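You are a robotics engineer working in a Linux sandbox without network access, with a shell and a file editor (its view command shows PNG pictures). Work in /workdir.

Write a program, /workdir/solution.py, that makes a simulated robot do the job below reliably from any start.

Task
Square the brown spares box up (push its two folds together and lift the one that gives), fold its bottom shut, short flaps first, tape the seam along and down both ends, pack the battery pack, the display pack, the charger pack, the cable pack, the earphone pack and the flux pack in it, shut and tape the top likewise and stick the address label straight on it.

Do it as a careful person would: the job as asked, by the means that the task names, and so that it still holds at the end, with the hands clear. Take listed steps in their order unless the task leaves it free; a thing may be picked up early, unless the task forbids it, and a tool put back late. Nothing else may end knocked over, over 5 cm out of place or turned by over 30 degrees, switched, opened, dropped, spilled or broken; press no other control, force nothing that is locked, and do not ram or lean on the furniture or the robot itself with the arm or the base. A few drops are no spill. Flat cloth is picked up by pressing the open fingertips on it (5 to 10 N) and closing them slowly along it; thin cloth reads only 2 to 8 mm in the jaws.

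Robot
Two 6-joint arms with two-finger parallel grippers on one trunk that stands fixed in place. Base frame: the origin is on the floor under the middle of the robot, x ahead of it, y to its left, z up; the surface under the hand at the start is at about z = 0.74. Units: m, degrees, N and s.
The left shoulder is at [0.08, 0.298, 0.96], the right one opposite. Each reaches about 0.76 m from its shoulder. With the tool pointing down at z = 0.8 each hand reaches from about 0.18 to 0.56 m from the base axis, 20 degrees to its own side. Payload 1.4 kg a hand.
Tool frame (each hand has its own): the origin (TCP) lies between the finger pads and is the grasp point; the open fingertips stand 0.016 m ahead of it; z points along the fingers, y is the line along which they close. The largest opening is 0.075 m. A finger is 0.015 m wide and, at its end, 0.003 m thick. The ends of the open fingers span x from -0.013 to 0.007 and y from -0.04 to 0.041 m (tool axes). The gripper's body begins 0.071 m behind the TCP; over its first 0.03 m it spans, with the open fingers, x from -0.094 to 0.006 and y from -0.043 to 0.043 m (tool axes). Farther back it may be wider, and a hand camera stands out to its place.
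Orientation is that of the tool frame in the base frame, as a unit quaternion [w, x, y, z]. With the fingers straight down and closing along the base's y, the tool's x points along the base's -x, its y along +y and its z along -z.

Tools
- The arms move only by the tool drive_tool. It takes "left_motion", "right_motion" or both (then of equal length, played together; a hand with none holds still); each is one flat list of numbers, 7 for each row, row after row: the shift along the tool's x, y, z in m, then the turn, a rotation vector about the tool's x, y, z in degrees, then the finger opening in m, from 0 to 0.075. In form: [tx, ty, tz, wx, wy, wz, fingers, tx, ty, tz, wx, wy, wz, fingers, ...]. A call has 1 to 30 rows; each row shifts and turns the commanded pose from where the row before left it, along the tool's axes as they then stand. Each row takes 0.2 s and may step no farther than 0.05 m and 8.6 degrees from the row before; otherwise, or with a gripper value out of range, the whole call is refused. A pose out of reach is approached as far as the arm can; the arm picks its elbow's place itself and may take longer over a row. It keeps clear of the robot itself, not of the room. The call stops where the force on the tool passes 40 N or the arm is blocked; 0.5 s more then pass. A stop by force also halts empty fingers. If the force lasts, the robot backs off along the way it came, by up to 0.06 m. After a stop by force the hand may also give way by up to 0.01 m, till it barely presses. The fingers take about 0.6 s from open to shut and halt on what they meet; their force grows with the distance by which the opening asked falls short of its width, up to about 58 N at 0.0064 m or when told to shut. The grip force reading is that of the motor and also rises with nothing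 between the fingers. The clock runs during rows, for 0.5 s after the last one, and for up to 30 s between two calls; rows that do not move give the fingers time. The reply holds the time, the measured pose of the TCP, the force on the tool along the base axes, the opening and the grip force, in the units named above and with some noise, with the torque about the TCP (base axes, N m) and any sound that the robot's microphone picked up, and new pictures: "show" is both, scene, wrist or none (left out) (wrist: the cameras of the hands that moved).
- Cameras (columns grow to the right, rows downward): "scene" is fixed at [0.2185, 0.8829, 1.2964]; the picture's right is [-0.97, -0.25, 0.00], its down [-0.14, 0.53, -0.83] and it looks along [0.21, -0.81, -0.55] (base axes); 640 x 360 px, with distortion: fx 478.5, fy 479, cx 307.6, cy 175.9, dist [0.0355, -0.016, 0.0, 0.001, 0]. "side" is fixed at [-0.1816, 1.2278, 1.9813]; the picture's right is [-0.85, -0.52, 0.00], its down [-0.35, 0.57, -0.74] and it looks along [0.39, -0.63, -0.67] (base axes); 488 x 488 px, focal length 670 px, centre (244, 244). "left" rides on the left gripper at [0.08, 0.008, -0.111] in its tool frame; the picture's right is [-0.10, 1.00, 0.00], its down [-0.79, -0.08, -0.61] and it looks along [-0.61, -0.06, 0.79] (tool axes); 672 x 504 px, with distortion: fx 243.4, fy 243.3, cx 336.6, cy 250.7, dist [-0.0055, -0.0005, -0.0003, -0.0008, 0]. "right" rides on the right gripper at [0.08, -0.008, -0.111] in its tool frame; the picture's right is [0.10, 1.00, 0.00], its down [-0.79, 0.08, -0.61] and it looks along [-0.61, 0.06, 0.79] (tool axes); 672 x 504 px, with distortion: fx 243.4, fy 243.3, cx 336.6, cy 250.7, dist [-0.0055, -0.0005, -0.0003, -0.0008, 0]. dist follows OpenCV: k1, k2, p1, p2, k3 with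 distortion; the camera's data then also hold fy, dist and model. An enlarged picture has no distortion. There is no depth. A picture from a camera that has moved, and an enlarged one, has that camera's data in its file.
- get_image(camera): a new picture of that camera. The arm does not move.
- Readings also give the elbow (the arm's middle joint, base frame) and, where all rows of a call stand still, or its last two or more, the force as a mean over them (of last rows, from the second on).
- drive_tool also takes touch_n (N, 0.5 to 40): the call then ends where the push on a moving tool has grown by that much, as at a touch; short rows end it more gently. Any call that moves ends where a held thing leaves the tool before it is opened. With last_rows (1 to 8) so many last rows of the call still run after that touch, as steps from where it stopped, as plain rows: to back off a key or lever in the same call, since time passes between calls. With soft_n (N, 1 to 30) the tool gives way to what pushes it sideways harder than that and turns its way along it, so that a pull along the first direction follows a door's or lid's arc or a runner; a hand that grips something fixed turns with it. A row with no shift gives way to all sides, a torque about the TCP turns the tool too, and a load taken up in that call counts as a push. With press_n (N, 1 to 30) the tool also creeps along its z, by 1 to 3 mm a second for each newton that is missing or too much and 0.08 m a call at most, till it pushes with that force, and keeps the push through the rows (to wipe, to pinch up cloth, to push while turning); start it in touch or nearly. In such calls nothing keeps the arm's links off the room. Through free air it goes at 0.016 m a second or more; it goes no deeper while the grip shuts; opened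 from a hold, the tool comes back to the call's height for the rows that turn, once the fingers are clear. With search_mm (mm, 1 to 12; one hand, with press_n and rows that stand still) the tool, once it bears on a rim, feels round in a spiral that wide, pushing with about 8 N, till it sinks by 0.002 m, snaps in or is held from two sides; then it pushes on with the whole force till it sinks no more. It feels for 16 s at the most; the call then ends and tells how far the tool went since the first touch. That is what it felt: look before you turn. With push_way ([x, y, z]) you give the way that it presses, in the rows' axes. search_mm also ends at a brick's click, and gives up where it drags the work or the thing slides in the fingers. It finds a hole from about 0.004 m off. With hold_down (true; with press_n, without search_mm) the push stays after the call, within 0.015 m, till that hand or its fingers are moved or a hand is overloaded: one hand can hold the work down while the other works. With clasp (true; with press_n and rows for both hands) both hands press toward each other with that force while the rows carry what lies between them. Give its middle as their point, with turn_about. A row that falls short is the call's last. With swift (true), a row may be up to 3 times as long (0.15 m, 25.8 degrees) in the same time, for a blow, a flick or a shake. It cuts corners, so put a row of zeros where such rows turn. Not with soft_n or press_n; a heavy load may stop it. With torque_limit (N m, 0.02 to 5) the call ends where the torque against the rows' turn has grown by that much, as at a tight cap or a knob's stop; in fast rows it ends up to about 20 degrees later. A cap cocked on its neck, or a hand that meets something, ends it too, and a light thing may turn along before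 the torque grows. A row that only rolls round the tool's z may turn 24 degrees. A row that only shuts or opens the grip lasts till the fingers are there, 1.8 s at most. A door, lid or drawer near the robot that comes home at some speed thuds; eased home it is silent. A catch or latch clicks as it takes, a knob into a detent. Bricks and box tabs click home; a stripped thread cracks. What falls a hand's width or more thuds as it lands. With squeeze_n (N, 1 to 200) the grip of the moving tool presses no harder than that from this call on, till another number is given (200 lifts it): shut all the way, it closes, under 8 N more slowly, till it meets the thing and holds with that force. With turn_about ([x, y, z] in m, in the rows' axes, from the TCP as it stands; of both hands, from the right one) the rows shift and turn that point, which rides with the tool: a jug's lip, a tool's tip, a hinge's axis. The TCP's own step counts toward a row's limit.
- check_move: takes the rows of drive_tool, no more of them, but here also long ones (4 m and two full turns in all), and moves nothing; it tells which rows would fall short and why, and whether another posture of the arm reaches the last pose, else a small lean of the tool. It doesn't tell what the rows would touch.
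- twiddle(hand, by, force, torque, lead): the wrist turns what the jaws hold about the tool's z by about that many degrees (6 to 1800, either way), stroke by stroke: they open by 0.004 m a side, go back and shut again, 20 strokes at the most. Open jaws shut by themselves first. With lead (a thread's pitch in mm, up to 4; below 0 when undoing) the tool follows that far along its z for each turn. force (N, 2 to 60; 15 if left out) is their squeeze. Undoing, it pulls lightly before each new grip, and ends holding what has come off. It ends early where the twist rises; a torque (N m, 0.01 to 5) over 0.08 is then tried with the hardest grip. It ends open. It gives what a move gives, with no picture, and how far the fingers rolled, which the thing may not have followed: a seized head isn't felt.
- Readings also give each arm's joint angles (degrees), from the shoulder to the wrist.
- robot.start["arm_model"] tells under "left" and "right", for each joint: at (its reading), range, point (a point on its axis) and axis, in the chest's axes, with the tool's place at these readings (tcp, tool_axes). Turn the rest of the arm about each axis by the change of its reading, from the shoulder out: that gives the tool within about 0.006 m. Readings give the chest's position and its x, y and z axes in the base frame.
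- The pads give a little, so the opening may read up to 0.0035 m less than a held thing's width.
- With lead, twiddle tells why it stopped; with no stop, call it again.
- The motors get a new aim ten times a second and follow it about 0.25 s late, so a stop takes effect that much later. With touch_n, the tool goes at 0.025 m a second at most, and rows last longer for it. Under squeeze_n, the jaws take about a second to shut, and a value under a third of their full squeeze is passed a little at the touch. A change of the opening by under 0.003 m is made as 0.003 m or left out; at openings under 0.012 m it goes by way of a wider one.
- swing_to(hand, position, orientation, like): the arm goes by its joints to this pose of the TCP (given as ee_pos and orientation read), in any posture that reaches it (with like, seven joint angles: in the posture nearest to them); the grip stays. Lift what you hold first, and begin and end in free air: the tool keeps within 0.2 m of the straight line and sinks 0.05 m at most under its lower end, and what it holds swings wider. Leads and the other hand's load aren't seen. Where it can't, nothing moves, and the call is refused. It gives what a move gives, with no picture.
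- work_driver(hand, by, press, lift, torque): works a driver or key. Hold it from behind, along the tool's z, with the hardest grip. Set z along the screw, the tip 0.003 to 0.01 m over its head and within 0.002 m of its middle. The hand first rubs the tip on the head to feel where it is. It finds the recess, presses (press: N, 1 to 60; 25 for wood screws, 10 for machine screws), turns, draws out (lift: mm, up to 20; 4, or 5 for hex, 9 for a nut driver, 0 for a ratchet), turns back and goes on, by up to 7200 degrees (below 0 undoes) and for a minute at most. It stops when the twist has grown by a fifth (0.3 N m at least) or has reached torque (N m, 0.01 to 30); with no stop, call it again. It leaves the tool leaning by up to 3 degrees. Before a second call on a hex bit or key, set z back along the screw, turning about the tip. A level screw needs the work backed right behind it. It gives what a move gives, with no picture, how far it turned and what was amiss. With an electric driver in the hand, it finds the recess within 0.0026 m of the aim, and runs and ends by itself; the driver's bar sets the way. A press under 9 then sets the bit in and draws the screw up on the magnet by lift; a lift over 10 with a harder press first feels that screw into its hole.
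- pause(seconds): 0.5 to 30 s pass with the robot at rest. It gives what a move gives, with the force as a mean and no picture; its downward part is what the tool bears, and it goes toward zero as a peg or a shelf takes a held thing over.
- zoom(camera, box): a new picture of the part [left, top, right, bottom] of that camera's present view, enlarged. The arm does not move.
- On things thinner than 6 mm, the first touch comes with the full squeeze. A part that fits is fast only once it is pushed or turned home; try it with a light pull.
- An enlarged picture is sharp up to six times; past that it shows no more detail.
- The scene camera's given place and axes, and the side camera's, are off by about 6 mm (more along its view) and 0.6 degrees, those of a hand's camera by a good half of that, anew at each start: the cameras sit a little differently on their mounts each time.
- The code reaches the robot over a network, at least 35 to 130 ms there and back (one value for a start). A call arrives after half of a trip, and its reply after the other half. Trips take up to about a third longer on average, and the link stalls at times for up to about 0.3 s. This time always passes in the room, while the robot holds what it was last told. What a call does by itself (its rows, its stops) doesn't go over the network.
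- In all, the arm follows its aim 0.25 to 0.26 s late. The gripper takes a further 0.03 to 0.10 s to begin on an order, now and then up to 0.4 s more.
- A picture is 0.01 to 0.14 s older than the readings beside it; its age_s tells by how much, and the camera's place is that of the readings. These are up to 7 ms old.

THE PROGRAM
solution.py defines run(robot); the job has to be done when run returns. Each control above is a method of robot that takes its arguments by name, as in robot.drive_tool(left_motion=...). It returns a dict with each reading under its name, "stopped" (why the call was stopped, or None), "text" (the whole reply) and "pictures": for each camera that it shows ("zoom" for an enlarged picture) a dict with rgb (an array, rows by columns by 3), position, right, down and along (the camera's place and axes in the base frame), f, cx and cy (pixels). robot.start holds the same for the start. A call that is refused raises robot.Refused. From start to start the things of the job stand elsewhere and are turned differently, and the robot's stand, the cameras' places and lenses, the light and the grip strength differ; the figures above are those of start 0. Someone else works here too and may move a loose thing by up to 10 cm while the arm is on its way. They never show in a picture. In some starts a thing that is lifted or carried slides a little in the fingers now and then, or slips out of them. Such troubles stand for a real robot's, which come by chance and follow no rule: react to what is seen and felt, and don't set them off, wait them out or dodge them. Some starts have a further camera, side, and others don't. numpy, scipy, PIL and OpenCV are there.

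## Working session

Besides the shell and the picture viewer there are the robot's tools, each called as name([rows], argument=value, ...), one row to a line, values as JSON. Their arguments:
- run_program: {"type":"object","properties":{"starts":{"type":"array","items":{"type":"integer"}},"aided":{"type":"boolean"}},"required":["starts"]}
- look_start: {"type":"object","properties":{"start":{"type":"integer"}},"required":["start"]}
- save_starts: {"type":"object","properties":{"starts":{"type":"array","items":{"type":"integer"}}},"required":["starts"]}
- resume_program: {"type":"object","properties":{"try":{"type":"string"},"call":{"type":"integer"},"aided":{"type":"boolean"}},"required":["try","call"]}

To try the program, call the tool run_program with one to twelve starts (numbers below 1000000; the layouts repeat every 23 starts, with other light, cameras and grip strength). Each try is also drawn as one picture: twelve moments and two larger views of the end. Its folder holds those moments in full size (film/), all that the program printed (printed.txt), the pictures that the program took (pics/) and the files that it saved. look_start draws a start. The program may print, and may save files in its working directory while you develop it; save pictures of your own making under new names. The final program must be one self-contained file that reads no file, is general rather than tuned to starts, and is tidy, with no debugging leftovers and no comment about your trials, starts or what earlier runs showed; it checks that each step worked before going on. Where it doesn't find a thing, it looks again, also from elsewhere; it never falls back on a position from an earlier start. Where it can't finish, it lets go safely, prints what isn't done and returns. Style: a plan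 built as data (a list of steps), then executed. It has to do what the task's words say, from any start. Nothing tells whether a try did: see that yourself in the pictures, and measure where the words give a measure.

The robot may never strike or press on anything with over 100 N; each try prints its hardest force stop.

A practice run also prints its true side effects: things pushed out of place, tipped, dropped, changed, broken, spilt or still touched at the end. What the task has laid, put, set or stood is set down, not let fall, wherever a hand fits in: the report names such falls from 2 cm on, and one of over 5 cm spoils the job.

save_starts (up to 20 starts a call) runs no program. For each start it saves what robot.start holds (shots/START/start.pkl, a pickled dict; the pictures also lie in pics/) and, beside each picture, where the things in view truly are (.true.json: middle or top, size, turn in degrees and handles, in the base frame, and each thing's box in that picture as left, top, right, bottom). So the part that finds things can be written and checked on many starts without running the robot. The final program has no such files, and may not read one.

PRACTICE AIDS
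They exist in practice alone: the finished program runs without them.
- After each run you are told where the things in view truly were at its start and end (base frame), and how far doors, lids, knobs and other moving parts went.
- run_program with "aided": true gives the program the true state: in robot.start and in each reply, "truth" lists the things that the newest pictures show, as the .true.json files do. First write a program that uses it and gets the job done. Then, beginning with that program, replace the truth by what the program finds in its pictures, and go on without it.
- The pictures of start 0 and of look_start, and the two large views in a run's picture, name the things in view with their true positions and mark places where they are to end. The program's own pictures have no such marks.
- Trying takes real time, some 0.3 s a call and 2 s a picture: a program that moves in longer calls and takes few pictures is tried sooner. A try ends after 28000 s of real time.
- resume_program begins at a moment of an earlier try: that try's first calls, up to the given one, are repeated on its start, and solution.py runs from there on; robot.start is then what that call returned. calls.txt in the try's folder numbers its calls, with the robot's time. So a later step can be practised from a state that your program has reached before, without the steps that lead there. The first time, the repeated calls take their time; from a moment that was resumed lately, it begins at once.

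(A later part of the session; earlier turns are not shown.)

```bash
cd /workdir && cat prog/d_packs.py
```

```text
# ---------------------------------------------------------------- moving the packs

DRAG_REACH, PACK_TILT, PACK_DEPTH = 0.65, 9, 0.009


def pack_solid(name, pose):
    return placed(pack_shape(PACKS[name]._replace(colour=None)), *pose)[0]


def neighbours(job, name):
    return [pack_solid(*other) for other in job.packs.items() if other[0] != name]


def locate_pack(job, name):
    pose, pack = job.packs[name], PACKS[name]
    job.packs[name] = job.sight(job.left if pose[1] > -0.03 else job.right, [pack_shape(pack)], pack.colour, pose,
                                range(0, 180, 15), (job.loose | (range_from(pose) < 0.06)) & ~footprint(neighbours(job, name)))[0]
    return job.packs[name]


def still_there(job, arm, name):
    """Whether the hand, just over a pack, sees no bare table where its top should be."""
    pack, view = PACKS[name], job.picture(arm)
    top = patch(-1, 1, -1, 1, 1) * (pack.width / 2 - 0.009, pack.length / 2 - 0.009, pack.height)
    bare, visible = view.spread_out(cv2.blur(cream(*view.tints()), (9, 9)), np.array(placed([top], *job.packs[name])))
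    log('bare', visible.sum(), (bare[visible] > 0.6).sum())
    return (bare[visible] > 0.6).sum() <= 0.2 * visible.sum()


def grasp_offset(name):
    """A pack is held off its middle, toward the wall that it will lie at, so that the hand fits in the box."""
    return min(0.017, PACKS[name].length / 2 - 0.01)


def pack_grasp(name, pose, turn, tilt):
    x = heading(pose[2] + turn)
    return Goal(level(pose, TABLE + PACKS[name].height - PACK_DEPTH) + grasp_offset(name) * x, frame(sin(tilt) * x - cos(tilt) * Z, x))


def raised(goal, height):
    return goal._replace(place=goal.place + height * Z)


def reachable(arm, goal, margin=4):
    """Whether the arm gets to the goal and a little above it."""
    return arm.margin(goal) > margin and arm.margin(raised(goal, 0.03)) > margin


def find_grasp(job, name):
    """The turn and tilt with which the left hand can take a pack by its width, or None if it is too far or hemmed in."""
    pack, pose, others = PACKS[name], job.packs[name], footprint(neighbours(job, name) + job.box_outline())
    jaws = brick(grasp_offset(name) - 0.016, grasp_offset(name) + 0.012, -pack.width / 2 - 0.016, pack.width / 2 + 0.016, 0, 0)
    turns = [turn for turn in (90, -90, 0, 180)[:2 if pack.length > pack.width else 4]
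             if not (others & footprint(placed([jaws], *pose + turn * Z))).any()]
    for tilt in (9, 3, 15, -3, -9, 21, -15, 27, -21):
        goals = {turn: pack_grasp(name, pose, turn, tilt) for turn in turns}
        good = [turn for turn in turns if reachable(job.left, goals[turn])]
        if good:
            return min(good, key=lambda turn: abs(job.left.solve(goals[turn])[5])), tilt
    return None


def obstacles(job, name):
    """Everything that a pack could run into."""
    return footprint(neighbours(job, name) + placed(GUN_OUTLINE, *job.gun) + job.box_outline()) | job.fixed


def holds(arm, name):
    return -0.007 < arm.width - PACKS[name].width < 0.004


def pick_up(job, name, turn, tilt):
    """Takes a pack from the table with the left hand. False if it is not held."""
    body, arm = job.body, job.left
    goal = pack_grasp(name, job.packs[name], turn, tilt)._replace(opening=PACKS[name].width + 0.022)
    over = job.hover({arm: goal}) and body.reach(arm, raised(goal, 0.03), 0.03) < 0.012
    if over and still_there(job, arm, name) and body.reach(arm, goal) < 0.006:
        rep('pick', arm)
        if body.grip(arm, 0, squeeze_n=14) and holds(arm, name):
            body.move({arm: raised(goal, 0.03)._replace(opening=0)}, 0.015)
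            if holds(arm, name) and job.rise(arm) and holds(arm, name):
                job.carried = name, job.packs[name], turn, tilt
                return True
    rep('MISSED', arm)
    body.grip(arm, goal.opening, squeeze_n=200)
    job.rise(arm)
    return False


def set_down(job, name, pose, turn, tilt):
    body, arm, goal = job.body, job.left, pack_grasp(name, pose, turn, tilt)
    job.hover({arm: goal})
    if holds(arm, name):
        body.move({arm: raised(goal, 0.02)})
        body.move({arm: raised(goal, -0.002)}, 0.008)
    else:
        pose = vec(*arm.at()[:2], pose[2])
    body.grip(arm, PACKS[name].width + 0.018, squeeze_n=200)
    job.rise(arm)
    job.packs[name], job.carried = pose, None


def free_place(job, name, zone, turn, tilt):
    """A pose outside the zone where the held pack can be set down and taken up again, or None."""
    room = distance_to(obstacles(job, name) | ~job.loose)
    barred = (room < 0.052) | (distance_to(zone) < 0.054) | (range_from(job.left.shoulder) > 0.49)
    cost = np.abs(GRID[..., 0] - 0.3) - 0.3 * np.minimum(GRID[..., 1], 0.5) - 6 * np.minimum(room, 0.07) + 9 * barred
    for _ in range(12):
        cell = np.unravel_index(cost.argmin(), cost.shape)
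        if cost[cell] > 5:
            break
        for roll in (60, -60, 90, -90, 30, -30, 0):
            pose = vec(*GRID[cell][:2], yaw_of(job.left.shoulder - GRID[cell]) + roll - turn)
            if all(reachable(job.left, pack_grasp(name, pose, turn, angle), 6) for angle in (tilt, PACK_TILT)):
                return pose
        cost += 9 * (range_from(GRID[cell]) < 0.02)
    return None


def drag_way(job, name, zone):
    """A way for a pack out of the zone, if possible to where the left hand can take it."""
    taken, outline = obstacles(job, name), footprint([pack_solid(name, (*GRID[14, 14, :2], job.packs[name][2]))], 0, (29, 29))
    gap = distance_to(cv2.dilate(taken.astype(np.uint8), outline.astype(np.uint8)) > 0)
    reach = [range_from(arm.shoulder) for arm in job.arms]
    toll = 1 + 12 * ramp(gap, 0.02, 0) + 40 * (gap == 0) + 1000 * (distance_to(job.fixed) < 0.025) + 100 * (np.minimum(*reach) > DRAG_REACH)
    prize = 80 * (reach[0] > 0.455) + 100 * reach[0] + 150 * ramp(gap, 0.03, 0.01) + 1e5 * ((distance_to(zone) < 0.054) | (reach[0] > DRAG_REACH))
    prize += 1000 * ((GRID[..., 0] < 0.27) | (range_from(job.packs[name]) < 0.025) | (distance_to(~job.loose) < 0.035))
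    return route(toll, prize, job.packs[name])


def slide(body, paths, press):
    """Presses fingertips on something and takes it along their paths."""
    body.move({arm: path[0] for arm, path in paths.items()}, 0.006)
    pressed = {}
    for arm, path in paths.items():
        pulls = [0.45 * (b.place - a.place) / max(norm(b.place - a.place), 0.005) for a, b in zip(path, path[1:])]
        pressed[arm] = [goal._replace(force=press * (pull - Z)) for goal, pull in zip(path[:1] + path + path[-1:], [0, 0] + pulls + pulls[-1:])]
    body.play(pressed)
    body.move({arm: path[-1]._replace(place=arm.at()) for arm, path in paths.items()}, rows=2)


def drag(job, name, way):
    """Slides a pack along a way, or as far along it as one arm reaches, with a fingertip on its top.

    The fingertip goes deeper each time that it has left the pack where it was.
    """
    ranges = {arm: np.linalg.norm((way - arm.shoulder) * FLAT, axis=1) for arm in job.arms}
    reach = max(DRAG_REACH + 0.035, min(ranges[arm][0] for arm in job.arms) + 0.01)
    arm, way = max(((arm, way[np.cumprod(ranges[arm] < reach) > 0]) for arm in job.arms), key=lambda part: len(part[1]))
    if reach > 0.77:
        raise Trouble(f'the {name} pack is out of reach')
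    places = way[np.linspace(0, len(way) - 1, len(way) // 3 + 2).astype(int)] + (TABLE + PACKS[name].height) * Z
    paths = [[Goal(p, arm.lean(p + 0.015 * Z, -Z, side * cross(Z, p - arm.shoulder), most=2.2), 0) for p in places] for side in (-arm.side, arm.side)]
    path = max(paths, key=lambda path: min(min(arm.margin(goal) for goal in path), 3))
    log('way', way[::max(len(way) // 5, 1), :2], way[-1])
    job.park(*(other for other in job.arms if other is not arm and other.at()[1] * other.side < 0.2))
    if job.hover({arm: path[0]}) and job.body.move({arm: raised(path[0], 0.018)}) and still_there(job, arm, name):
        depth = 0.002 * min(sum(norm(start - way[0]) < 0.012 for start in job.drags), 4)
        slide(job.body, {arm: [raised(goal, -depth) for goal in path]}, 7)
        job.drags.append(way[0])
        rep('dragged', arm)
        job.packs[name] = vec(*arm.at()[:2], job.packs[name][2])
    job.rise(arm)


def clear_zone(job, zone):
    """Moves the packs out of a part of the table."""
    misses = dict.fromkeys(PACKS, 0)
    for _ in range(20):
        inside = [name for name, pose in job.packs.items() if (footprint([pack_solid(name, pose)]) & zone).any()]
        if not inside:
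            return
        name = min(inside, key=lambda name: norm(job.packs[name][:2] - job.left.shoulder[:2]))
        if not (footprint([pack_solid(name, locate_pack(job, name))]) & zone).any():
            continue
        grasp = find_grasp(job, name)
        place = grasp and free_place(job, name, zone, *grasp)
        log('clear', name, job.packs[name], grasp, place)
        if place is None or misses[name] % 3 == 2:
            drag(job, name, drag_way(job, name, zone))
        elif pick_up(job, name, *grasp):
            set_down(job, name, place, *grasp)
        misses[name] += 1
        locate_pack(job, name)
        log('now', job.packs[name], DEV['T'].get(name + ' pack', {}).get('centre'), DEV['T'].get(name + ' pack', {}).get('tilt'))
    raise Trouble('the packs are still in the way')
```

```bash
cd /workdir && cat prog/b_see.py
```

```text
# ---------------------------------------------------------------- pictures

COLUMNS, ROWS = 672, 504
LENS = vec(0.08, 0.008, -0.111)
JITTER = vec(0.25, 0.25, 0.25, 0.001, 0.001, 0.001)
Fit = namedtuple('Fit', 'values spread share count shifts')


def hidden(pixels, opening):
    """Whether these pixels of a hand camera may be covered by its own gripper."""
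    k = opening / OPEN
    half = np.interp(pixels[..., 1], (194, 195, 320, 365, 430, ROWS), (-1, 10 + 68 * k, 100 + 90 * k, 110 + 85 * k, 160, 100))
    aside = np.abs(pixels[..., 0] - 338)
    return (aside < half) & ((aside > 60 * k - 11) | (pixels[..., 1] > 322))


def sample(image, pixels):
    pixels = pixels.astype(np.float32)
    return cv2.remap(image, pixels[..., 0], pixels[..., 1], cv2.INTER_LINEAR)


def ramp(value, zero, one):
    return np.clip((value - zero) * (1 / (one - zero)), 0, 1)


class View:
    """A picture of a hand camera, and where it was taken."""

    def __init__(self, arm, picture):
        self.arm, self.reading = arm, arm.reading
        self.lens = picture['f'], picture.get('fy', picture['f']), picture['cx'], picture['cy'], *picture.get('dist', [0] * 4)[:4]
        place, axes = arm.ideal().chain(arm.reading)[2:]
        self.mount = axes.T @ (picture['position'] - place), axes.T @ np.column_stack([picture[k] for k in ('right', 'down', 'along')])
        self.rgb = np.array(picture['rgb'], np.uint8)
        r, g, b = cv2.split(np.log(cv2.GaussianBlur(self.rgb.astype(np.float32), (0, 0), 0.8) + 4))
        self.logs = np.stack([r - g, g - b, np.maximum(np.maximum(r, g), b)])
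        self.clear = (~hidden(np.stack(np.meshgrid(range(COLUMNS), range(ROWS)), -1), arm.width)).astype(np.uint8)
        self.shift = np.zeros(6)
        self.place = self.axes = self.basis = None
        self.locate()

    def tints(self):
        """How much redder, yellower and lighter than the table each pixel is, as logarithms. Full glare counts as white."""
        tints, clipped = self.logs - self.arm.cast.astype(np.float32)[:, None, None], [part > 245 for part in cv2.split(self.rgb)]
        for k, least in enumerate(WHITE_TINT):
            np.maximum(tints[k], least, out=tints[k], where=clipped[k])
            tints[k, clipped[1] & clipped[2]] = least
        tints[2, clipped[1]] = GLARE
        return tints

    def tints_at(self, points):
        tints, visible = self.spread_out(cv2.merge(list(self.tints())), points)
        return tints[visible].T

    def locate(self):
        """Sets the camera's pose from the arm's calibration, and how that pose depends on it."""
        errors = self.arm.errors
        points, lines, place, axes = self.arm.chain(self.reading + errors[:6])
        self.place = place + axes @ (self.mount[0] + errors[9:12])
        self.axes = axes @ rotation(errors[6:9]) @ self.mount[1]
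        one, none = np.eye(3), np.zeros((3, 3))
        swings = (np.radians(np.cross(about, self.place - at)).T for about, at in ((lines, points), (one, points[0])))
        self.basis = np.block([[np.transpose(lines), axes, none, one, none], [next(swings), none, axes, next(swings), one]])

    def project(self, points, shift=None):
        shift = self.shift if shift is None else shift
        d = (points - self.place - shift[3:]) @ (rotation(shift[:3]) @ self.axes)
        fx, fy, cx, cy, k1, k2, p1, p2 = self.lens
        x, y = (d[..., k] / np.maximum(d[..., 2], 0.01) for k in (0, 1))
        r = np.minimum(x * x + y * y, 4)
        k = 1 + k1 * r + k2 * r * r
        return np.stack([cx + fx * (x * k + 2 * p1 * x * y + p2 * (r + 2 * x * x)),
                         cy + fy * (y * k + p1 * (r + 2 * y * y) + 2 * p2 * x * y)], -1)

    def outline(self, pixels, spacing):
        """Points on the outline of projected convex solids, each a mix of two corners, and their normals."""
        mask = np.zeros((2 * ROWS, 2 * COLUMNS), np.uint8)
        found, first = [np.zeros((0, 5))], 0
        for corners in pixels:
            hull = cv2.convexHull(corners.astype(np.float32), returnPoints=False)[:, 0]
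            cv2.fillConvexPoly(mask, np.round(np.clip(corners[hull], -3000, 3000) * 16).astype(np.int32), 1, shift=3)
            for i, j in zip(hull, np.roll(hull, -1)):
                side = corners[j] - corners[i]
                count = round(min(norm(side), 900) / spacing)
                found += [[(first + i, first + j, (k + 0.5) / count, side[1] / norm(side), -side[0] / norm(side))] for k in range(count)]
            first += len(corners)
        found = np.concatenate(found)
        if len(found):
            at, normals = mix(np.concatenate(pixels), found), found[:, 3:]
            filled = [sample(mask, 2 * (at + k * normals)[None])[0] > 0 for k in (-3, 1.2, 5)]
            framed = (at > 6).all(1) & (at < (COLUMNS - 7, ROWS - 7)).all(1)
            found = found[filled[0] & ~filled[1] & ~filled[2] & framed & (sample(self.clear, at[None])[0] > 0)]
        return found

    def seek(self, member, at, normals, reach):
        """How far along each normal a thing's colour ends, and how sure that is."""
        steps = np.arange(-reach - 4, reach + 4.1, 0.5)
        pixels, side = at[:, None] + steps[:, None] * normals[:, None], normals[:, None, ::-1] * (1.3, -1.3)
        inside, rgb = (sum(sample(image, pixels + k * side) / np.float32(3) for k in (-1, 0, 1)) for image in (member, self.rgb))
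        band, clear = cv2.blur(inside, (6, 1)), sample(self.clear, pixels)
        score = np.roll(band, 5, 1) * (1 - np.roll(band, -5, 1)) * np.roll(clear, -6, 1) * np.roll(clear, 6, 1)
        score = (score * np.exp(-0.25 * (steps / reach) ** 2))[:, 8:-8]
        slope, index = np.sum((np.roll(rgb, 1, 1) - np.roll(rgb, -1, 1)) ** 2, 2), np.arange(len(steps))
        peak = (slope * (np.abs(index - 8 - score.argmax(1)[:, None]) <= 4)).argmax(1)
        slope = slope * (np.abs(index - peak[:, None]) <= 2) + 1e-6
        return slope @ steps / slope.sum(1), score.max(1)

    def spread_out(self, image, points):
        """The image's values at a grid of points in the room, and whether each is in view."""
        pixels = self.project(points)
        return sample(image, pixels), (sample(self.clear, pixels) > 0) & ((points - self.place) @ self.axes[:, 2] > 0.02)


def mix(corners, found):
    return corners[found[:, 0].astype(int)] * (1 - found[:, 2:3]) + corners[found[:, 1].astype(int)] * found[:, 2:3]


def align(views, model, guess, spread, colour, reaches=(22, 14, 8, 5, 3, 3), learn=False, spacing=7):
    """Fits the values of a model made of convex solids to the outline of its colour in the views.

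    The cameras may shift within the doubt of the arms' calibration; with learn, that is updated.
    """
    guess, spread, n, m = vec(*guess), vec(*spread), len(guess), len(DOUBT)
    arms = list(dict.fromkeys(view.arm for view in views))
    size = n + m * len(arms) + 6 * len(views)
    maps = np.zeros((len(views), n + 6, size))
    for k, view in enumerate(views):
        a, b = n + m * arms.index(view.arm), n + m * len(arms) + 6 * k
        maps[k, :n, :n], maps[k, n:, a:a + m], maps[k, n:, b:b + 6] = np.diag(spread), view.basis @ view.arm.doubt, np.diag(JITTER)
    members, state, nudges = [colour(*view.tints()) for view in views], np.zeros(size), np.concatenate([spread, JITTER]) * 1e-3
    for reach in reaches:
        values = guess + spread * state[:n]
        solids = model(*values)
        corners = [np.concatenate(solids)] + [np.concatenate(model(*(values + d))) for d in np.diag(nudges[:n])]
        slopes, misses, sure = [np.zeros((0, size))], [[]], [[]]
        for view, member, own in zip(views, members, maps):
            shift = own[n:] @ state
            pixels = [view.project(c, shift) for c in corners] + [view.project(corners[0], shift + d) for d in np.diag(nudges[n:])]
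            found = view.outline(np.split(pixels[0], np.cumsum([len(s) for s in solids])[:-1]), spacing)
            if len(found):
                offset, score = view.seek(member, mix(pixels[0], found), found[:, 3:], reach)
                slope = np.array([(mix(p - pixels[0], found) * found[:, 3:]).sum(1) for p in pixels[1:]]).T / nudges
                slopes, misses, sure = slopes + [slope @ own], misses + [-offset], sure + [score]
        slopes, misses, sure = np.concatenate(slopes), np.concatenate(misses), np.concatenate(sure) > 0.35
        change = np.zeros(size)
        for k in range(8):
            weights = sure / (1 + ((misses + slopes @ change) / max(reach * 0.8 ** k / 2, 0.8)) ** 2) ** 2 / (2 + reach ** 2 / 4)
            normal = slopes.T @ (slopes * weights[:, None]) + np.eye(size)
            change = -np.linalg.solve(normal, slopes.T @ (weights * misses) + state)
        state = state + change
    good, left = sure & (np.abs(misses + slopes @ change) < 1.6), np.linalg.inv(normal)
    if learn:
        for k, arm in enumerate(arms):
            part = slice(n + m * k, n + m * k + m)
            arm.correct(arm.doubt @ state[part], arm.doubt @ np.linalg.cholesky(left[part, part]))
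        for view, shift in zip(views, state[n + m * len(arms):].reshape(-1, 6) * JITTER):
            view.shift = shift
            view.locate()
    return Fit(guess + spread * state[:n], spread * np.sqrt(np.diag(left)[:n]), good.sum() / max(len(good), 1), good.sum(), maps[:, n:] @ state)


class Viewpoints:
    """A stock of postures of one arm, above the table and on its own side, to look from."""

    def __init__(self, arm):
        angles = np.random.default_rng(0).uniform((-25, -25, 45, -10, 40, -110), (60, 80, 150, 82, 140, 110), (120000, 6))
        hull, (places, axes) = arm.hull(angles), arm.forward(angles, LENS * (1, arm.side, 1))
        low, high, (elbow, wrist) = (hull * (1, arm.side, 1)).min(1), hull.max(1), arm.chain(angles)[0][2:4]
        safe = (low > (0.17, 0.03, LOW_CLEAR)).all(1) & (low[:, 2] < 1.17) & (high[:, 0] < 0.54) & (axes[:, 2, 2] < -0.6)
        safe &= (hull[..., 1].min(1) > -0.37) & (elbow[:, 1] > -0.35) & (wrist[:, 1] > -0.31) & (wrist[:, 1] * arm.side > 0.07)
        mount = np.column_stack([(-0.1 * arm.side, 1, 0), (-0.79, -0.08 * arm.side, -0.61), (-0.61, -0.06 * arm.side, 0.79)])
        self.arm, self.angles, self.places, self.axes, self.low = arm, angles[safe], places[safe], axes[safe] @ mount, low[safe, 2]

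    def missed(self, points):
        """For each posture, the share of the points that its camera would not see."""
        d = (points[None] - self.places[:, None]) @ self.axes
        pixels = (336, 251) + 243 * d[..., :2] / np.maximum(d[..., 2:], 0.01)
        framed = (pixels > 25).all(2) & (pixels < (COLUMNS - 25, ROWS - 25)).all(2)
        return 1 - (framed & ~hidden(pixels + (0, 18), self.arm.opening + 0.012) & ~hidden(pixels, 0)).mean(1)

    def best(self, points, floor, stand, avoid):
        """A near posture that shows the points, from about this stand and unlike the ones to avoid."""
        cost = 20 * self.missed(points) + np.abs(self.angles - self.arm.wanted).max(1) / 150 + 100 * (self.low < floor)
        cost += 4 * np.linalg.norm(self.places - points.mean(0), axis=1)
        if stand is not None:
            cost += 8 * np.linalg.norm(self.places - stand, axis=1)
        for angles in avoid:
            cost += 4 * np.exp(-np.sum(((self.angles - angles) / (15, 25, 30, 25, 30, 70)) ** 2, 1) / 2)
        return self.angles[cost.argmin()]


# ---------------------------------------------------------------- shapes and colours

LENGTH, WIDTH, HALF, FLAP, CARD = 0.22, 0.15, 0.048, 0.076, 0.004
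CUBE = np.array([(i, j, k) for i in (0, 1) for j in (0, 1) for k in (0, 1)], float)


def block(corner, a, b, c):
    return corner + CUBE @ np.array([a, b, c])


def tube(shear, flaps):
    """Walls and flaps: x along the length, z toward the end with the first four of the eight flaps."""
    x, y = X * LENGTH / 2, heading(shear) * WIDTH / 2
    corners, solids = [-x - y, x - y, x + y, y - x], []
    for k in range(4):
        p, q = corners[k], corners[(k + 1) % 4]
        along = unit(q - p)
        out, half, slot = cross(along, Z), HALF - CARD * (k % 2), 0.001 + 0.003 * (k % 2)
        solids.append(block(p - half * Z, q - p, out * CARD, 2 * half * Z))
        for end, fold in ((Z, flaps[k]), (-Z, flaps[4 + k])):
            face = out * cos(fold) + end * sin(fold)
            solids.append(block(p + slot * along + half * end + (out - face) * CARD / 2, q - p - 2 * slot * along,
                                face * CARD, (end * cos(fold) - out * sin(fold)) * FLAP))
    return np.array(solids)


def lying_tube(x, y, yaw, shear, flaps=(0,) * 8):
    u = heading(yaw)
    return tube(shear, flaps) @ np.array([u, Z, cross(u, Z)]) + vec(x, y, TABLE + CARD + WIDTH / 2 * sin(shear))


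def box_shape(middle, flaps, x, y, yaw, shear):
    """The box standing with its middle at that height, or without one lying on a long wall."""
    return list(lying_tube(x, y, yaw, shear, flaps)) if middle is None else placed(tube(shear, flaps), x, y, yaw, middle)


CARD_TINT, GRIPPER_TINT, WHITE_TINT, GLARE = vec(0.163, 0.165, -0.3), vec(-0.04, -0.12, -1.5), (-0.05, -0.15), 1


def brown(red, yellow, light):
    return ramp(red + yellow, 0.1, 0.22) * ramp(red, 0.02, 0.09) * ramp(red + yellow, 0.8, 0.6)


def cream(red, yellow, light):
    return ramp(cv2.magnitude(red, yellow), 0.1, 0.05) * ramp(light, -0.8, -0.5)


def tabletop(red, yellow, light):
    """The table's colour, or less surely a glare that may hide it."""
    return np.maximum(cream(red, yellow, light), 0.75 * (light == GLARE) * ramp(yellow, 0.1, 0.05)).astype(np.float32)


def blue(red, yellow, light):
    return ramp(yellow, -0.18, -0.3) * ramp(red, -0.06, -0.14)


def black(red, yellow, light):
    return ramp(light, -0.45, -0.8) * ramp(cv2.magnitude(red + 0.05, yellow + 0.12), 0.25, 0.15)


def white(red, yellow, light):
    return ramp(cv2.magnitude(red - WHITE_TINT[0], yellow - WHITE_TINT[1]), 0.1, 0.05) * ramp(light, -0.5, -0.2)


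def orange(red, yellow, light):
    return ramp(red, 0.18, 0.28) * ramp(yellow, 0, 0.15) * ramp(yellow / np.maximum(red, 0.1), 3, 2)


def green(red, yellow, light):
    return ramp(red, -0.1, -0.2) * ramp(yellow, -0.24, -0.14)


def purple(red, yellow, light):
    return ramp(yellow, -0.18, -0.3) * ramp(red, -0.07, -0.01)


def scarlet(red, yellow, light):
    return ramp(red - np.maximum(yellow, 0), 0.15, 0.4)


def printed(colour):
    """A colour together with the white print on it."""
    def both(red, yellow, light):
        return np.maximum(colour(red, yellow, light), ramp(cv2.magnitude(red, yellow), 0.07, 0.13) * (1 - brown(red, yellow, light)) * ramp(light, -0.9, -0.6))
    return both


Pack = namedtuple('Pack', 'width length height colour')
PACKS = {'battery': Pack(0.05, 0.07, 0.022, blue), 'display': Pack(0.05, 0.068, 0.024, black),
         'charger': Pack(0.046, 0.06, 0.036, white), 'cable': Pack(0.042, 0.072, 0.028, orange),
         'earphone': Pack(0.048, 0.056, 0.03, green), 'flux': Pack(0.042, 0.042, 0.032, purple)}


def placed(solids, x, y, yaw, z=TABLE):
    return [solid @ rotation(-yaw * Z) + vec(x, y, z) for solid in solids]


def brick(x0, x1, y0, y1, z0, z1):
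    return block(vec(x0, y0, z0), (x1 - x0) * X, (y1 - y0) * Y, (z1 - z0) * Z)


def disc(x, y, radius, z0, z1):
    return np.array([vec(x, y, z) + radius * heading(yaw) for z in (z0, z1) for yaw in range(0, 360, 15)])


def pack_shape(pack):
    """Only the top of the white pack differs enough from the table."""
    return [brick(-pack.width / 2, pack.width / 2, -pack.length / 2, pack.length / 2, (pack.height - 0.001) * (pack.colour is white), pack.height)]


GUN_SHAPE = [np.vstack([brick(-0.149, -0.021, -0.03, -0.008, 0.017, 0.041), brick(-0.149, -0.021, -0.026, -0.012, 0.013, 0.045)]),
             disc(0.039, 0.0083, 0.038, 0.054, 0.055)]
UPTURNED_GUN = [np.minimum(GUN_SHAPE[0] * (1, -1, 1) - 0.009 * Z, (-0.04, 1, 1)), np.minimum(disc(0.039, -0.0083, 0.038, 0.051, 0.052), (1, -0.026, 1))]
GUN_OUTLINE = [GUN_SHAPE[0], disc(0.039, 0.0075, 0.055, 0, 0.055), brick(-0.02, 0.154, -0.063, -0.005, 0, 0.055)]
LABEL_SHAPE = [brick(-0.0382, 0.0382, -0.0574, 0.0574, 0.0755, 0.0758)]

CELL = 0.004
GRID = np.stack(np.meshgrid(np.arange(0.1, 0.9, CELL), np.arange(-0.7, 0.75, CELL), 0.0, indexing='ij'), -1)[:, :, 0]


def plan_view(views, colour, z):
    """The mean of a colour over the views, on a level plane."""
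    total = seen = 0
    for view in views:
        values, visible = view.spread_out(colour(*view.tints()), GRID + z * Z)
        weight = visible * ramp(np.linalg.norm(GRID + z * Z - view.place, axis=2) / (view.place[2] - z), 3.5, 1.5)
        total, seen = total + values * weight, seen + weight
    return (total / np.maximum(seen, 0.3)).astype(np.float32)


def cells(points):
    """Places as the columns and rows of a plan view."""
    return (np.asarray(points)[..., :2] - GRID[0, 0, :2])[..., ::-1] / CELL


def cell_of(point):
    return tuple(np.clip(np.round(cells(point)[::-1]).astype(int), 0, np.array(GRID.shape[:2]) - 1))


def distance_to(mask):
    return cv2.distanceTransform((~mask).astype(np.uint8), cv2.DIST_L2, 5) * CELL


def range_from(point):
    return np.linalg.norm(GRID - level(point, 0), axis=2)


def footprint(solids, margin=0.0, shape=GRID.shape[:2]):
    """The cells of a plan view that lie under the solids."""
    mask = np.zeros(shape, np.uint8)
    for solid in solids:
        cv2.fillConvexPoly(mask, cv2.convexHull(np.round(cells(solid) * 8).astype(np.int32)), 1, shift=3)
    return distance_to(mask > 0) <= margin


def route(toll, prize, start):
    """The cheapest way from the start, with a toll for each cell passed and a price for ending there."""
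    far, toll = prize.astype(np.float32), toll.astype(np.float32)
    for _ in range(250):
        for kernel, length in ((cv2.MORPH_CROSS, 1), (cv2.MORPH_RECT, 1.42)):
            far = np.minimum(far, cv2.erode(far, cv2.getStructuringElement(kernel, (3, 3))) + toll * np.float32(length))
    way = [cell_of(start)]
    while far[way[-1]] < prize[way[-1]] - 0.1 and len(way) < 400:
        i, j = way[-1]
        way.append(min(((i + a, j + b) for a in (-1, 0, 1) for b in (-1, 0, 1) if a or b),
                       key=lambda cell: far[cell] + toll[i, j] * np.hypot(cell[0] - i, cell[1] - j)))
    return np.array([GRID[cell] for cell in way])


def radius_of(shape):
    return np.linalg.norm(np.concatenate(shape) * FLAT, axis=1).max()


def find_shape(image, shape, yaws):
    """The place and yaw at which a shape stands out most in a plan view, and how much."""
    half, best = int(radius_of(shape) / CELL) + 6, (-1,)
    for yaw in yaws:
        inner, outer = (footprint(placed(shape, *GRID[half, half, :2], yaw), margin, (2 * half + 1,) * 2) for margin in (0, 0.016))
        rim = outer & ~inner
        score = cv2.filter2D(image, -1, inner / inner.sum() - 0.6 * rim / rim.sum(), borderType=cv2.BORDER_CONSTANT)
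        cell = np.unravel_index(score.argmax(), score.shape)
        best = max(best, (score[cell], *GRID[cell][:2], yaw))
    return vec(*best[1:]), best[0]


def find_edge(image, places, inward, half):
    """The one of these places where a straight edge of the image's bright part lies, and the way inward."""
    def contrast(line):
        place, way = line
        points = place + np.linspace(-half, half, 80)[:, None] * cross(Z, way)
        return np.diff(sample(image, cells([points - 0.008 * way, points + 0.008 * way])), axis=0).sum()
    return max(((place, heading(inward + turn)) for place in places for turn in range(-10, 11)), key=contrast)


def patch(x0, x1, y0, y1, z=TABLE):
    return np.array([(x, y, z) for x in np.linspace(x0, x1, 4) for y in np.linspace(y0, y1, 4)])
```

```bash
cd /workdir && cat prog/i_pack.py prog/z_plan.py prog/dev.py build.py
```

```text
# ---------------------------------------------------------------- turning the box over and packing it

LYING = TABLE + CARD + WIDTH / 2


def tip_over(job, pivot, heights, middle):
    """Lifts the box between two fingertips through these heights, so that it swings round them, and sets it down."""
    yaw = job.box[2]
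    take_between(job, pivot, yaw, 5.5)
    for height in heights:
        job.body.move(clasp(job, level(pivot, height), yaw, 0, 5.5), 0.008, 3)
        peek('tip')
    job.body.move(clasp(job, level(middle, heights[-1]), yaw, 0, 5.5), 0.012)
    job.body.move(clasp(job, middle, yaw, 0, 5.5), 0.008)
    let_go(job, middle, yaw)
    peek()


def turn_over(job):
    """Turns the box by two quarter turns, its taped end first toward the robot and then down."""
    stilts, lying, upright = (STILTS, job.flaps), (None, job.flaps), (UPRIGHT, np.roll(job.flaps, 4))
    for _ in range(5):
        if job.middle == STILTS:
            shove(job, *CROSSWISE)
            job.floor, v = 1.0, heading(job.box[2] + 90)
            tip_over(job, level(job.box, STILTS - 0.009) + 0.035 * v, (0.89, 0.925), level(job.box, LYING + 0.032))
            job.box[:2], job.middle = job.box[:2] - 0.009 * v[:2], None
            locate_box(job, stilts)
        else:
            job.floor, v = 0.93, heading(job.box[2] + 90)
            pivot = level(job.box, LYING - 0.017) + 0.035 * v
            tip_over(job, pivot, (0.82, 0.835, 0.848, 0.856), level(pivot, UPRIGHT + 0.034))
            job.box, (job.middle, job.flaps) = vec(*(pivot - 0.017 * v)[:2], job.box[2], 180 - job.box[3]), upright
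            locate_box(job, lying)
        if job.middle == UPRIGHT:
            return
    raise Trouble('the box does not turn over')


def for_packing(job):
    """A pose of the box with its length toward the left shoulder, at which that hand reaches into both its rows."""
    x, shoulder = site(job, 0.4, 0, -36)[0], job.left.shoulder
    y = shoulder[1] - np.sqrt(max(0.468 ** 2 - (x - shoulder[0]) ** 2, 0.22 ** 2))
    return x, y, min(atan(y - shoulder[1], x - shoulder[0]) + 8, -32)


def set_for_packing(job):
    shove(job, *for_packing(job))
    job.park(job.right)


def fetch(job, name):
    """Takes a pack in the left hand, so that it will hang level in the box. A far one is first brought nearer."""
    zone, misses = footprint(job.box_outline(), 0.02), 0
    for _ in range(12):
        locate_pack(job, name)
        grasp = find_grasp(job, name)
        log('fetch', name, job.packs[name], grasp)
        if grasp is None or misses == 3:
            drag(job, name, drag_way(job, name, zone))
            misses = 0
        elif pick_up(job, name, *grasp):
            place = None if abs(grasp[1] - PACK_TILT) <= 6 else free_place(job, name, zone, *grasp)
            if place is None:
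                return
            set_down(job, name, place, *grasp)
        else:
            misses += 1
    raise Trouble(f'the {name} pack does not stay in the hand')


def lower_in(job, name, along, row, base):
    """Takes the held pack down between the flaps, moves it against the wall of its row and lets it go.

    False if it slipped out before it was over the box.
    """
    body, arm, pack = job.body, job.left, PACKS[name]
    out, low = 0.069 - pack.length / 2 + grasp_offset(name), TABLE + CARD + base + pack.height - PACK_DEPTH
    near = np.clip(0.8, low + 0.006, low + 0.028)

    def goal(across, z):
        middle, u, v = rim(job)
        place = level(middle, z) + along * u + across * row * v
        return Goal(place, arm.lean(place, 0.16 * row * v - Z + 3 * max(along, 0) * u, row * v, 4))

    def gets_to(stage):
        body.reach(arm, stage, 0.015)
        miss = arm.at() - stage.place
        return holds(arm, name) and max(norm(miss[:2]), miss[2]) < 0.013

    for _ in range(3):
        job.hover({arm: goal(0.025, 0.96)})
        way = [(0.03, 0.915), (out - 0.008, 0.885), (out - 0.008, 0.845), (out - 0.008, near + 0.012)]
        if holds(arm, name) and all(gets_to(goal(*stage)) for stage in way):
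            rep('near', arm)
            body.move({arm: goal(out + 0.003, near)}, rows=3)
            body.move({arm: goal(out + 0.001, low - 0.002)}, 0.008)
            rep('low', arm)
            body.grip(arm, pack.width + 0.007, squeeze_n=200)
            body.move({arm: goal(out - 0.005, 0.88)}, 0.02)
            body.move({arm: goal(0.03, 0.96)})
            return True
        rep('BLOCKED', arm)
        job.rise(arm)
        if not holds(arm, name):
            middle, u, v = rim(job)
            job.packs[name][:2] = arm.at()[:2]
            return abs((arm.at() - middle) @ u) < LENGTH / 2 and abs((arm.at() - middle) @ v) < WIDTH / 2
        locate_box(job)
        job.park(job.right)
    raise Trouble(f'the {name} pack does not go into the box')


def put_in(job, name, along, row, base):
    """Packs one pack: along the box from its middle, in the far (1) or near (-1) row, on something this high."""
    job.floor = CLEAR
    for _ in range(3):
        fetch(job, name)
        packed, job.carried = lower_in(job, name, along, row, base), None
        if packed:
            del job.packs[name]
            locate_box(job)
            job.park(job.right)
            packrep(job)
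            return
    raise Trouble(f'the {name} pack is not in the box')


PLAN = [
    ('find the box', calibrate),
    ('find the other things', survey),
    ('move the packs out of the way', make_room),
    ('square the box up', square_up),
    ('stand it bottom up', stand_up),
    ('fold the short bottom flaps', fold_short_flaps),
    ('lay the tape gun ready', turn_gun),
    ('turn the box for taping', shove, *FOR_TAPE),
    ('fold the long bottom flaps', fold_long_flaps),
    ('tape the bottom', tape),
    ('turn the box over', turn_over),
    ('stand it for packing', set_for_packing),
    ('pack the battery pack', put_in, 'battery', 0.063, 1, 0.004),
    ('pack the display pack', put_in, 'display', -0.004, 1, 0),
    ('pack the charger pack', put_in, 'charger', -0.004, -1, 0),
    ('pack the cable pack', put_in, 'cable', -0.004, 1, 0.024),
    ('pack the earphone pack', put_in, 'earphone', 0.063, -1, 0.004),
    ('pack the flux pack', put_in, 'flux', -0.004, -1, 0.036),
    ('turn the box for its short flaps', shove, *CROSSWISE),
    ('fold the short top flaps', fold_short_flaps),
    ('turn the box for taping', shove, *FOR_TAPE),
    ('fold the long top flaps', fold_long_flaps),
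    ('tape the top', tape),
    ('turn the box for the label', set_for_label),
    ('put the tape gun back', return_gun),
    ('stick the label on', stick_label),
    ('smooth the label down', smooth_label),
]


def give_up(job):
    """Sets down whatever is held and takes both hands clear."""
    if job.grip:
        lay_gun(job, job.berth)
    if job.carried:
        set_down(job, *job.carried)
    for arm in job.arms:
        job.body.grip(arm, OPEN, squeeze_n=200)
    job.park(*job.arms)


def run(robot):
    job = Job(robot)
    for number, (name, step, *arguments) in enumerate(PLAN):
        try:
            step(job, *arguments)
        except (Trouble, robot.Refused, ValueError, LookupError, cv2.error) as trouble:
            print(f'Could not {name}: {trouble}.')
            print('Not done: ' + '; '.join(entry[0] for entry in PLAN[number:]) + '.')
            give_up(job)
            return
    print('The box is packed, taped and labelled.')


# ======== development only
import pickle, json, base64, zlib, traceback, time
np.set_printoptions(suppress=True, precision=4, linewidth=220)
DEV = dict(n=0, T={}, job=None)
def fmt(a):
    if isinstance(a, (float, np.floating)): return f'{a:.4g}'
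    if isinstance(a, (tuple, list)): return '(' + ' '.join(map(fmt, a)) + ')'
    if isinstance(a, np.ndarray): return '[' + ' '.join(fmt(x) for x in a) + ']'
    return str(a)
def log(*a):
    with open('log.txt', 'a') as f: f.write(f"[{DEV['n']}] " + ' '.join(map(fmt, a)) + '\n')
def note(r):
    for t in r.get('truth') or []: DEV['T'][t['name'].replace('brown spares ', '')] = dict(t, n=DEV['n'])
def state(fresh=4):
    T = {k: v for k, v in DEV['T'].items() if v['n'] > DEV['n'] - fresh}; t = T.get('box', {})
    N = {k.replace('back', 'kack'): v['now'] for k, v in T.items() if 'now' in v}
    th = [v if 'kack' not in k else round(180 - v, 1) for k, v in N.items() if 'wall' in k]
    c = ''
    if t and t['tilt'] > 80:
        o = [vec(*T[k]['centre']) for k in ('box left wall', 'box back wall', 'box right wall') if k in T]; f = vec(*t['centre']); v = cross(Z, heading(t['yaw']))
        if o and th: s = np.sign((o[0] - f) @ v); c = f + 0.077 * v * s + 0.075 * cos(th[0]) * heading(t['yaw'])
    return f"T: c={fmt(c)} front={t.get('centre')} yaw={t.get('yaw')} tilt={t.get('tilt')} th={th[:1]} " + ' '.join(f"{''.join(w[0] for w in k.split()[1:3]).upper()}={v:.0f}" for k, v in sorted(N.items()) if 'flap' in k and abs(v) > 2)
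def peek(tag='', cams=('scene', 'side')):
    if not DEV['T']: return
    b = DEV['job'].body
    for c in cams:
        if c in DEV['cams']: b.call('get_image', camera=c)
    log(tag, state(len(cams)))
def rep(tag, *arms):
    for a in arms or DEV['job'].arms:
        log(tag, a.name[0], 'tip', a.at().round(3), 'e', ((a.at() - a.goal().place) * 1000).round(), 'F', DEV['job'].body.reply[a.name + '_force'], 'g', a.width)
def zoom(p, half=0.15, cam='scene'):
    P = DEV['cams'].get(cam)
    if P is None: return
    hh, w = (360, 640) if cam == 'scene' else (488, 488)
    d = np.array(p) - P['position']; z = d @ P['along']; u = P['cx'] + P['f'] * (d @ P['right']) / z; v = P['cy'] + P['f'] * (d @ P['down']) / z
    a = min(max(P['f'] * half / z, w / 12), w / 2 - 1); b = a * hh / w; u = np.clip(u, a, w - a); v = np.clip(v, b, hh - b)
    DEV['job'].body.call('zoom', camera=cam, box=[int(u - a), int(v - b), int(u + a), int(v + b)])
_call = Body.call
def call(self, control, **a):
    DEV['n'] += 1; r = _call(self, control, **a); note(r)
    if control != 'zoom':
        ex = [l for l in r['text'].split('\n') if not l.startswith(('left', 'right', 'chest', 'clock', 'taken', 'stops so far', 'heard: rip'))]
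        ex = [l for l in ex if not (l.startswith('hardest') and l in DEV.setdefault('seen', set()))]; DEV.setdefault('seen', set()).update(ex)
        if ex: log('TEXT', ex)
    for c, P in (r.get('pictures') or {}).items():
        P = dict(P, cam=a.get('camera', c), zoom=control == 'zoom', n=DEV['n'], truth=r.get('truth'), arms={m.name: {k: v for k, v in m.__dict__.items()} for m in self.arms})
        P['jpg'] = cv2.imencode('.png', P.pop('rgb'), [cv2.IMWRITE_PNG_COMPRESSION, 1])[1]
        with open('shots.pkl', 'ab') as f: pickle.dump(P, f)
    return r
Body.call = call
_play = Body.play
def play(self, paths):
    for arm, path in paths.items():
        m = [arm.inverse(g.place, g.axes, g.point)[1] for g in path]
        if min(m) < -0.5: log('REACH', arm.name, traceback.extract_stack()[-3].name, traceback.extract_stack()[-2].name, int(np.argmin(m)), len(m), round(min(m)), arm.solve(path[int(np.argmin(m))]).round())
    return _play(self, paths)
Body.play = play
def plain(x):
    if isinstance(x, Arm): return ('ARM', x.name)
    if isinstance(x, tuple) and hasattr(x, '_fields'): return ('NT', type(x).__name__, [plain(y) for y in x])
    if isinstance(x, dict): return {k: plain(v) for k, v in x.items()}
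    if isinstance(x, list): return [plain(v) for v in x]
    if hasattr(x, '__dict__') and type(x).__name__ in globals(): return ('OBJ', type(x).__name__, plain(x.__dict__))
    return x
def rich(x, job):
    if isinstance(x, tuple) and x and isinstance(x[0], str):
        if x[0] == 'ARM': return getattr(job, x[1])
        if x[0] == 'NT': return globals()[x[1]](*[rich(y, job) for y in x[2]])
        if x[0] == 'OBJ': o = object.__new__(globals()[x[1]]); o.__dict__.update(rich(x[2], job)); return o
    if isinstance(x, dict): return {k: rich(v, job) for k, v in x.items()}
    if isinstance(x, list): return [rich(v, job) for v in x]
    return x
def checkpoint(job, k):
    S = dict(k=k, n=DEV['n'], T=DEV['T'], cams=DEV['cams'], arms=[a.__dict__ for a in job.arms], reply={k: v for k, v in job.body.reply.items() if k not in ('pictures', 'truth', 'arm_model')},
             job=plain({k: v for k, v in job.__dict__.items() if k not in ('body', 'left', 'right', 'arms', 'stock', 'survey')}))
    with open('state.txt', 'a') as f: f.write(f"{k} {DEV['n']} {base64.b64encode(zlib.compress(pickle.dumps(S))).decode()}\n")
_Job = Job.__init__
def init(job, robot):
    S = RESUME and pickle.loads(zlib.decompress(base64.b64decode(RESUME)))
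    if S: robot.start.update(S['reply'])
    _Job(job, robot); DEV['job'] = job; DEV['first'] = 0
    if S:
        for a, d in zip(job.arms, S['arms']): a.__dict__.update(d)
        job.__dict__.update(rich(S['job'], job)); DEV.update(n=S['n'], T=S['T'], cams=S['cams'], first=S['k'])
    else:
        DEV['cams'] = {c: {k: v for k, v in P.items() if k != 'rgb'} for c, P in robot.start['pictures'].items() if c in ('scene', 'side')}; note(robot.start)
Job.__init__ = init
def watched(k, name, step):
    def go(job, *a):
        if k < DEV['first'] or k >= LAST: return
        checkpoint(job, k); log(f'==== {k} {name}  clock', job.body.reply['clock']); t = time.process_time()
        try: out = step(job, *a)
        except Trouble as e: log('TROUBLE', e); peek(); raise
        except Exception as e: log(traceback.format_exc()[-700:]); raise Trouble('CRASH ' + repr(e))
        log('done', state(), 'cpu', time.process_time() - t)
        if k + 1 == min(LAST, len(PLAN)): checkpoint(job, k + 1)
        return out
    return go
PLAN[:] = [(s[0], watched(k, s[0], s[1]), *s[2:]) for k, s in enumerate(PLAN)]
_run = run
def run(robot):
    try: _run(robot)
    except Trouble as e: print('TROUBLE', e)
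def gunrep(r):
    if not DEV['T']: return
    job = DEV['job']; job.body.call('get_image', camera='side' if 'side' in DEV['cams'] else 'scene'); t = DEV['T']['red tape gun']
    if t['n'] < DEV['n']: job.body.call('get_image', camera='right'); t = DEV['T']['red tape gun']
    A, o = in_hand(job.grip); B = np.column_stack([r.u, r.v, Z]); bx = DEV['T']['box']
    w = heading(bx['yaw'] + 90); shift = level(vec(*bx['centre']) + 0.077 * w * np.sign((r.middle - bx['centre']) @ w) - r.middle, 0)
    e = [((vec(*p) - shift - job.right.at(o + A @ q)) @ B * 1000).round() for p, q in ((t['centre'], vec(0, 0, 0.029)), (t['handles'][0], vec(-0.094, -0.018, 0.029)))]
    log('GUN', 'centre', e[0], 'handle', e[1], 'roller~', (e[0] + 1.5 * (e[0] - e[1])).round(), 'box shift', (shift @ B * 1000).round()[:2], bx['yaw'], bx['tilt'], DEV['n'] - bx['n'])
def packrep(job):
    if not DEV['T']: return
    m, u, v = rim(job); job.look({job.left: patch(-0.05, 0.05, -0.05, 0.05, 0) + level(m, 0.77)}, floor=1.0)
    for name in PACKS:
        t = DEV['T'].get(name + ' pack')
        if t and name not in job.packs: log('  IN', name, ((vec(*t['centre']) - level(m, 0.744)) @ np.column_stack([u, v, Z]) * 1000).round(), 'yaw', wrap(t['yaw'] - job.box[2], 180), 'tilt', t['tilt'], 'age', DEV['n'] - t['n'])
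def labrep(tag):
    if not DEV['T']: return
    job = DEV['job']; zoom(job.right.at() if tag in ('shut', 'after') else rim(job)[0] + 0.02 * Z, 0.12); t = DEV['T']['address label']; m, u, v = rim(job, 0.003)
    log('LAB', tag, ((vec(*t['centre']) - m) @ np.column_stack([u, v, Z]) * 1000).round(), 'yaw', wrap(t['yaw'] + 90 - job.box[2], 180), 'tilt', t['tilt'], 'age', DEV['n'] - t['n'], 'F', job.body.reply['right_force'])
#!/usr/bin/env python3
"""build.py [-r RUN START STEP] [-l LAST] [extra.py]"""
import sys,glob
a=sys.argv[1:]; res=None; last=999; extra=''
while a:
    if a[0]=='-r':
        d=f'runs/{int(a[1]):03d}_start{a[2]}'; k,n,res=[l.split() for l in open(d+'/state.txt') if l.split()[0]==a[3]][-1]; print('try',d[5:],'call',n); a=a[4:]
    elif a[0]=='-c':
        import pickle,zlib,base64
        S=pickle.loads(zlib.decompress(base64.b64decode(res))); f=open(d+'/shots.pkl','rb'); P=pickle.load(f)
        while P['n']!=int(a[1]): P=pickle.load(f)
        S.update(arms=[P['arms']['left'],P['arms']['right']],n=P['n']); res=base64.b64encode(zlib.compress(pickle.dumps(S))).decode(); a=a[2:]
    elif a[0]=='-l': last=int(a[1]); a=a[2:]
    else: extra+=open(a[0]).read(); a=a[1:]
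src=''.join(open(f).read() for f in sorted(glob.glob('prog/?_*.py')))
open('solution.py','w').write(src+extra+f'\nRESUME={res!r}\nLAST={last}\n'+open('prog/dev.py').read())
compile(open('solution.py').read(),'solution.py','exec')
```

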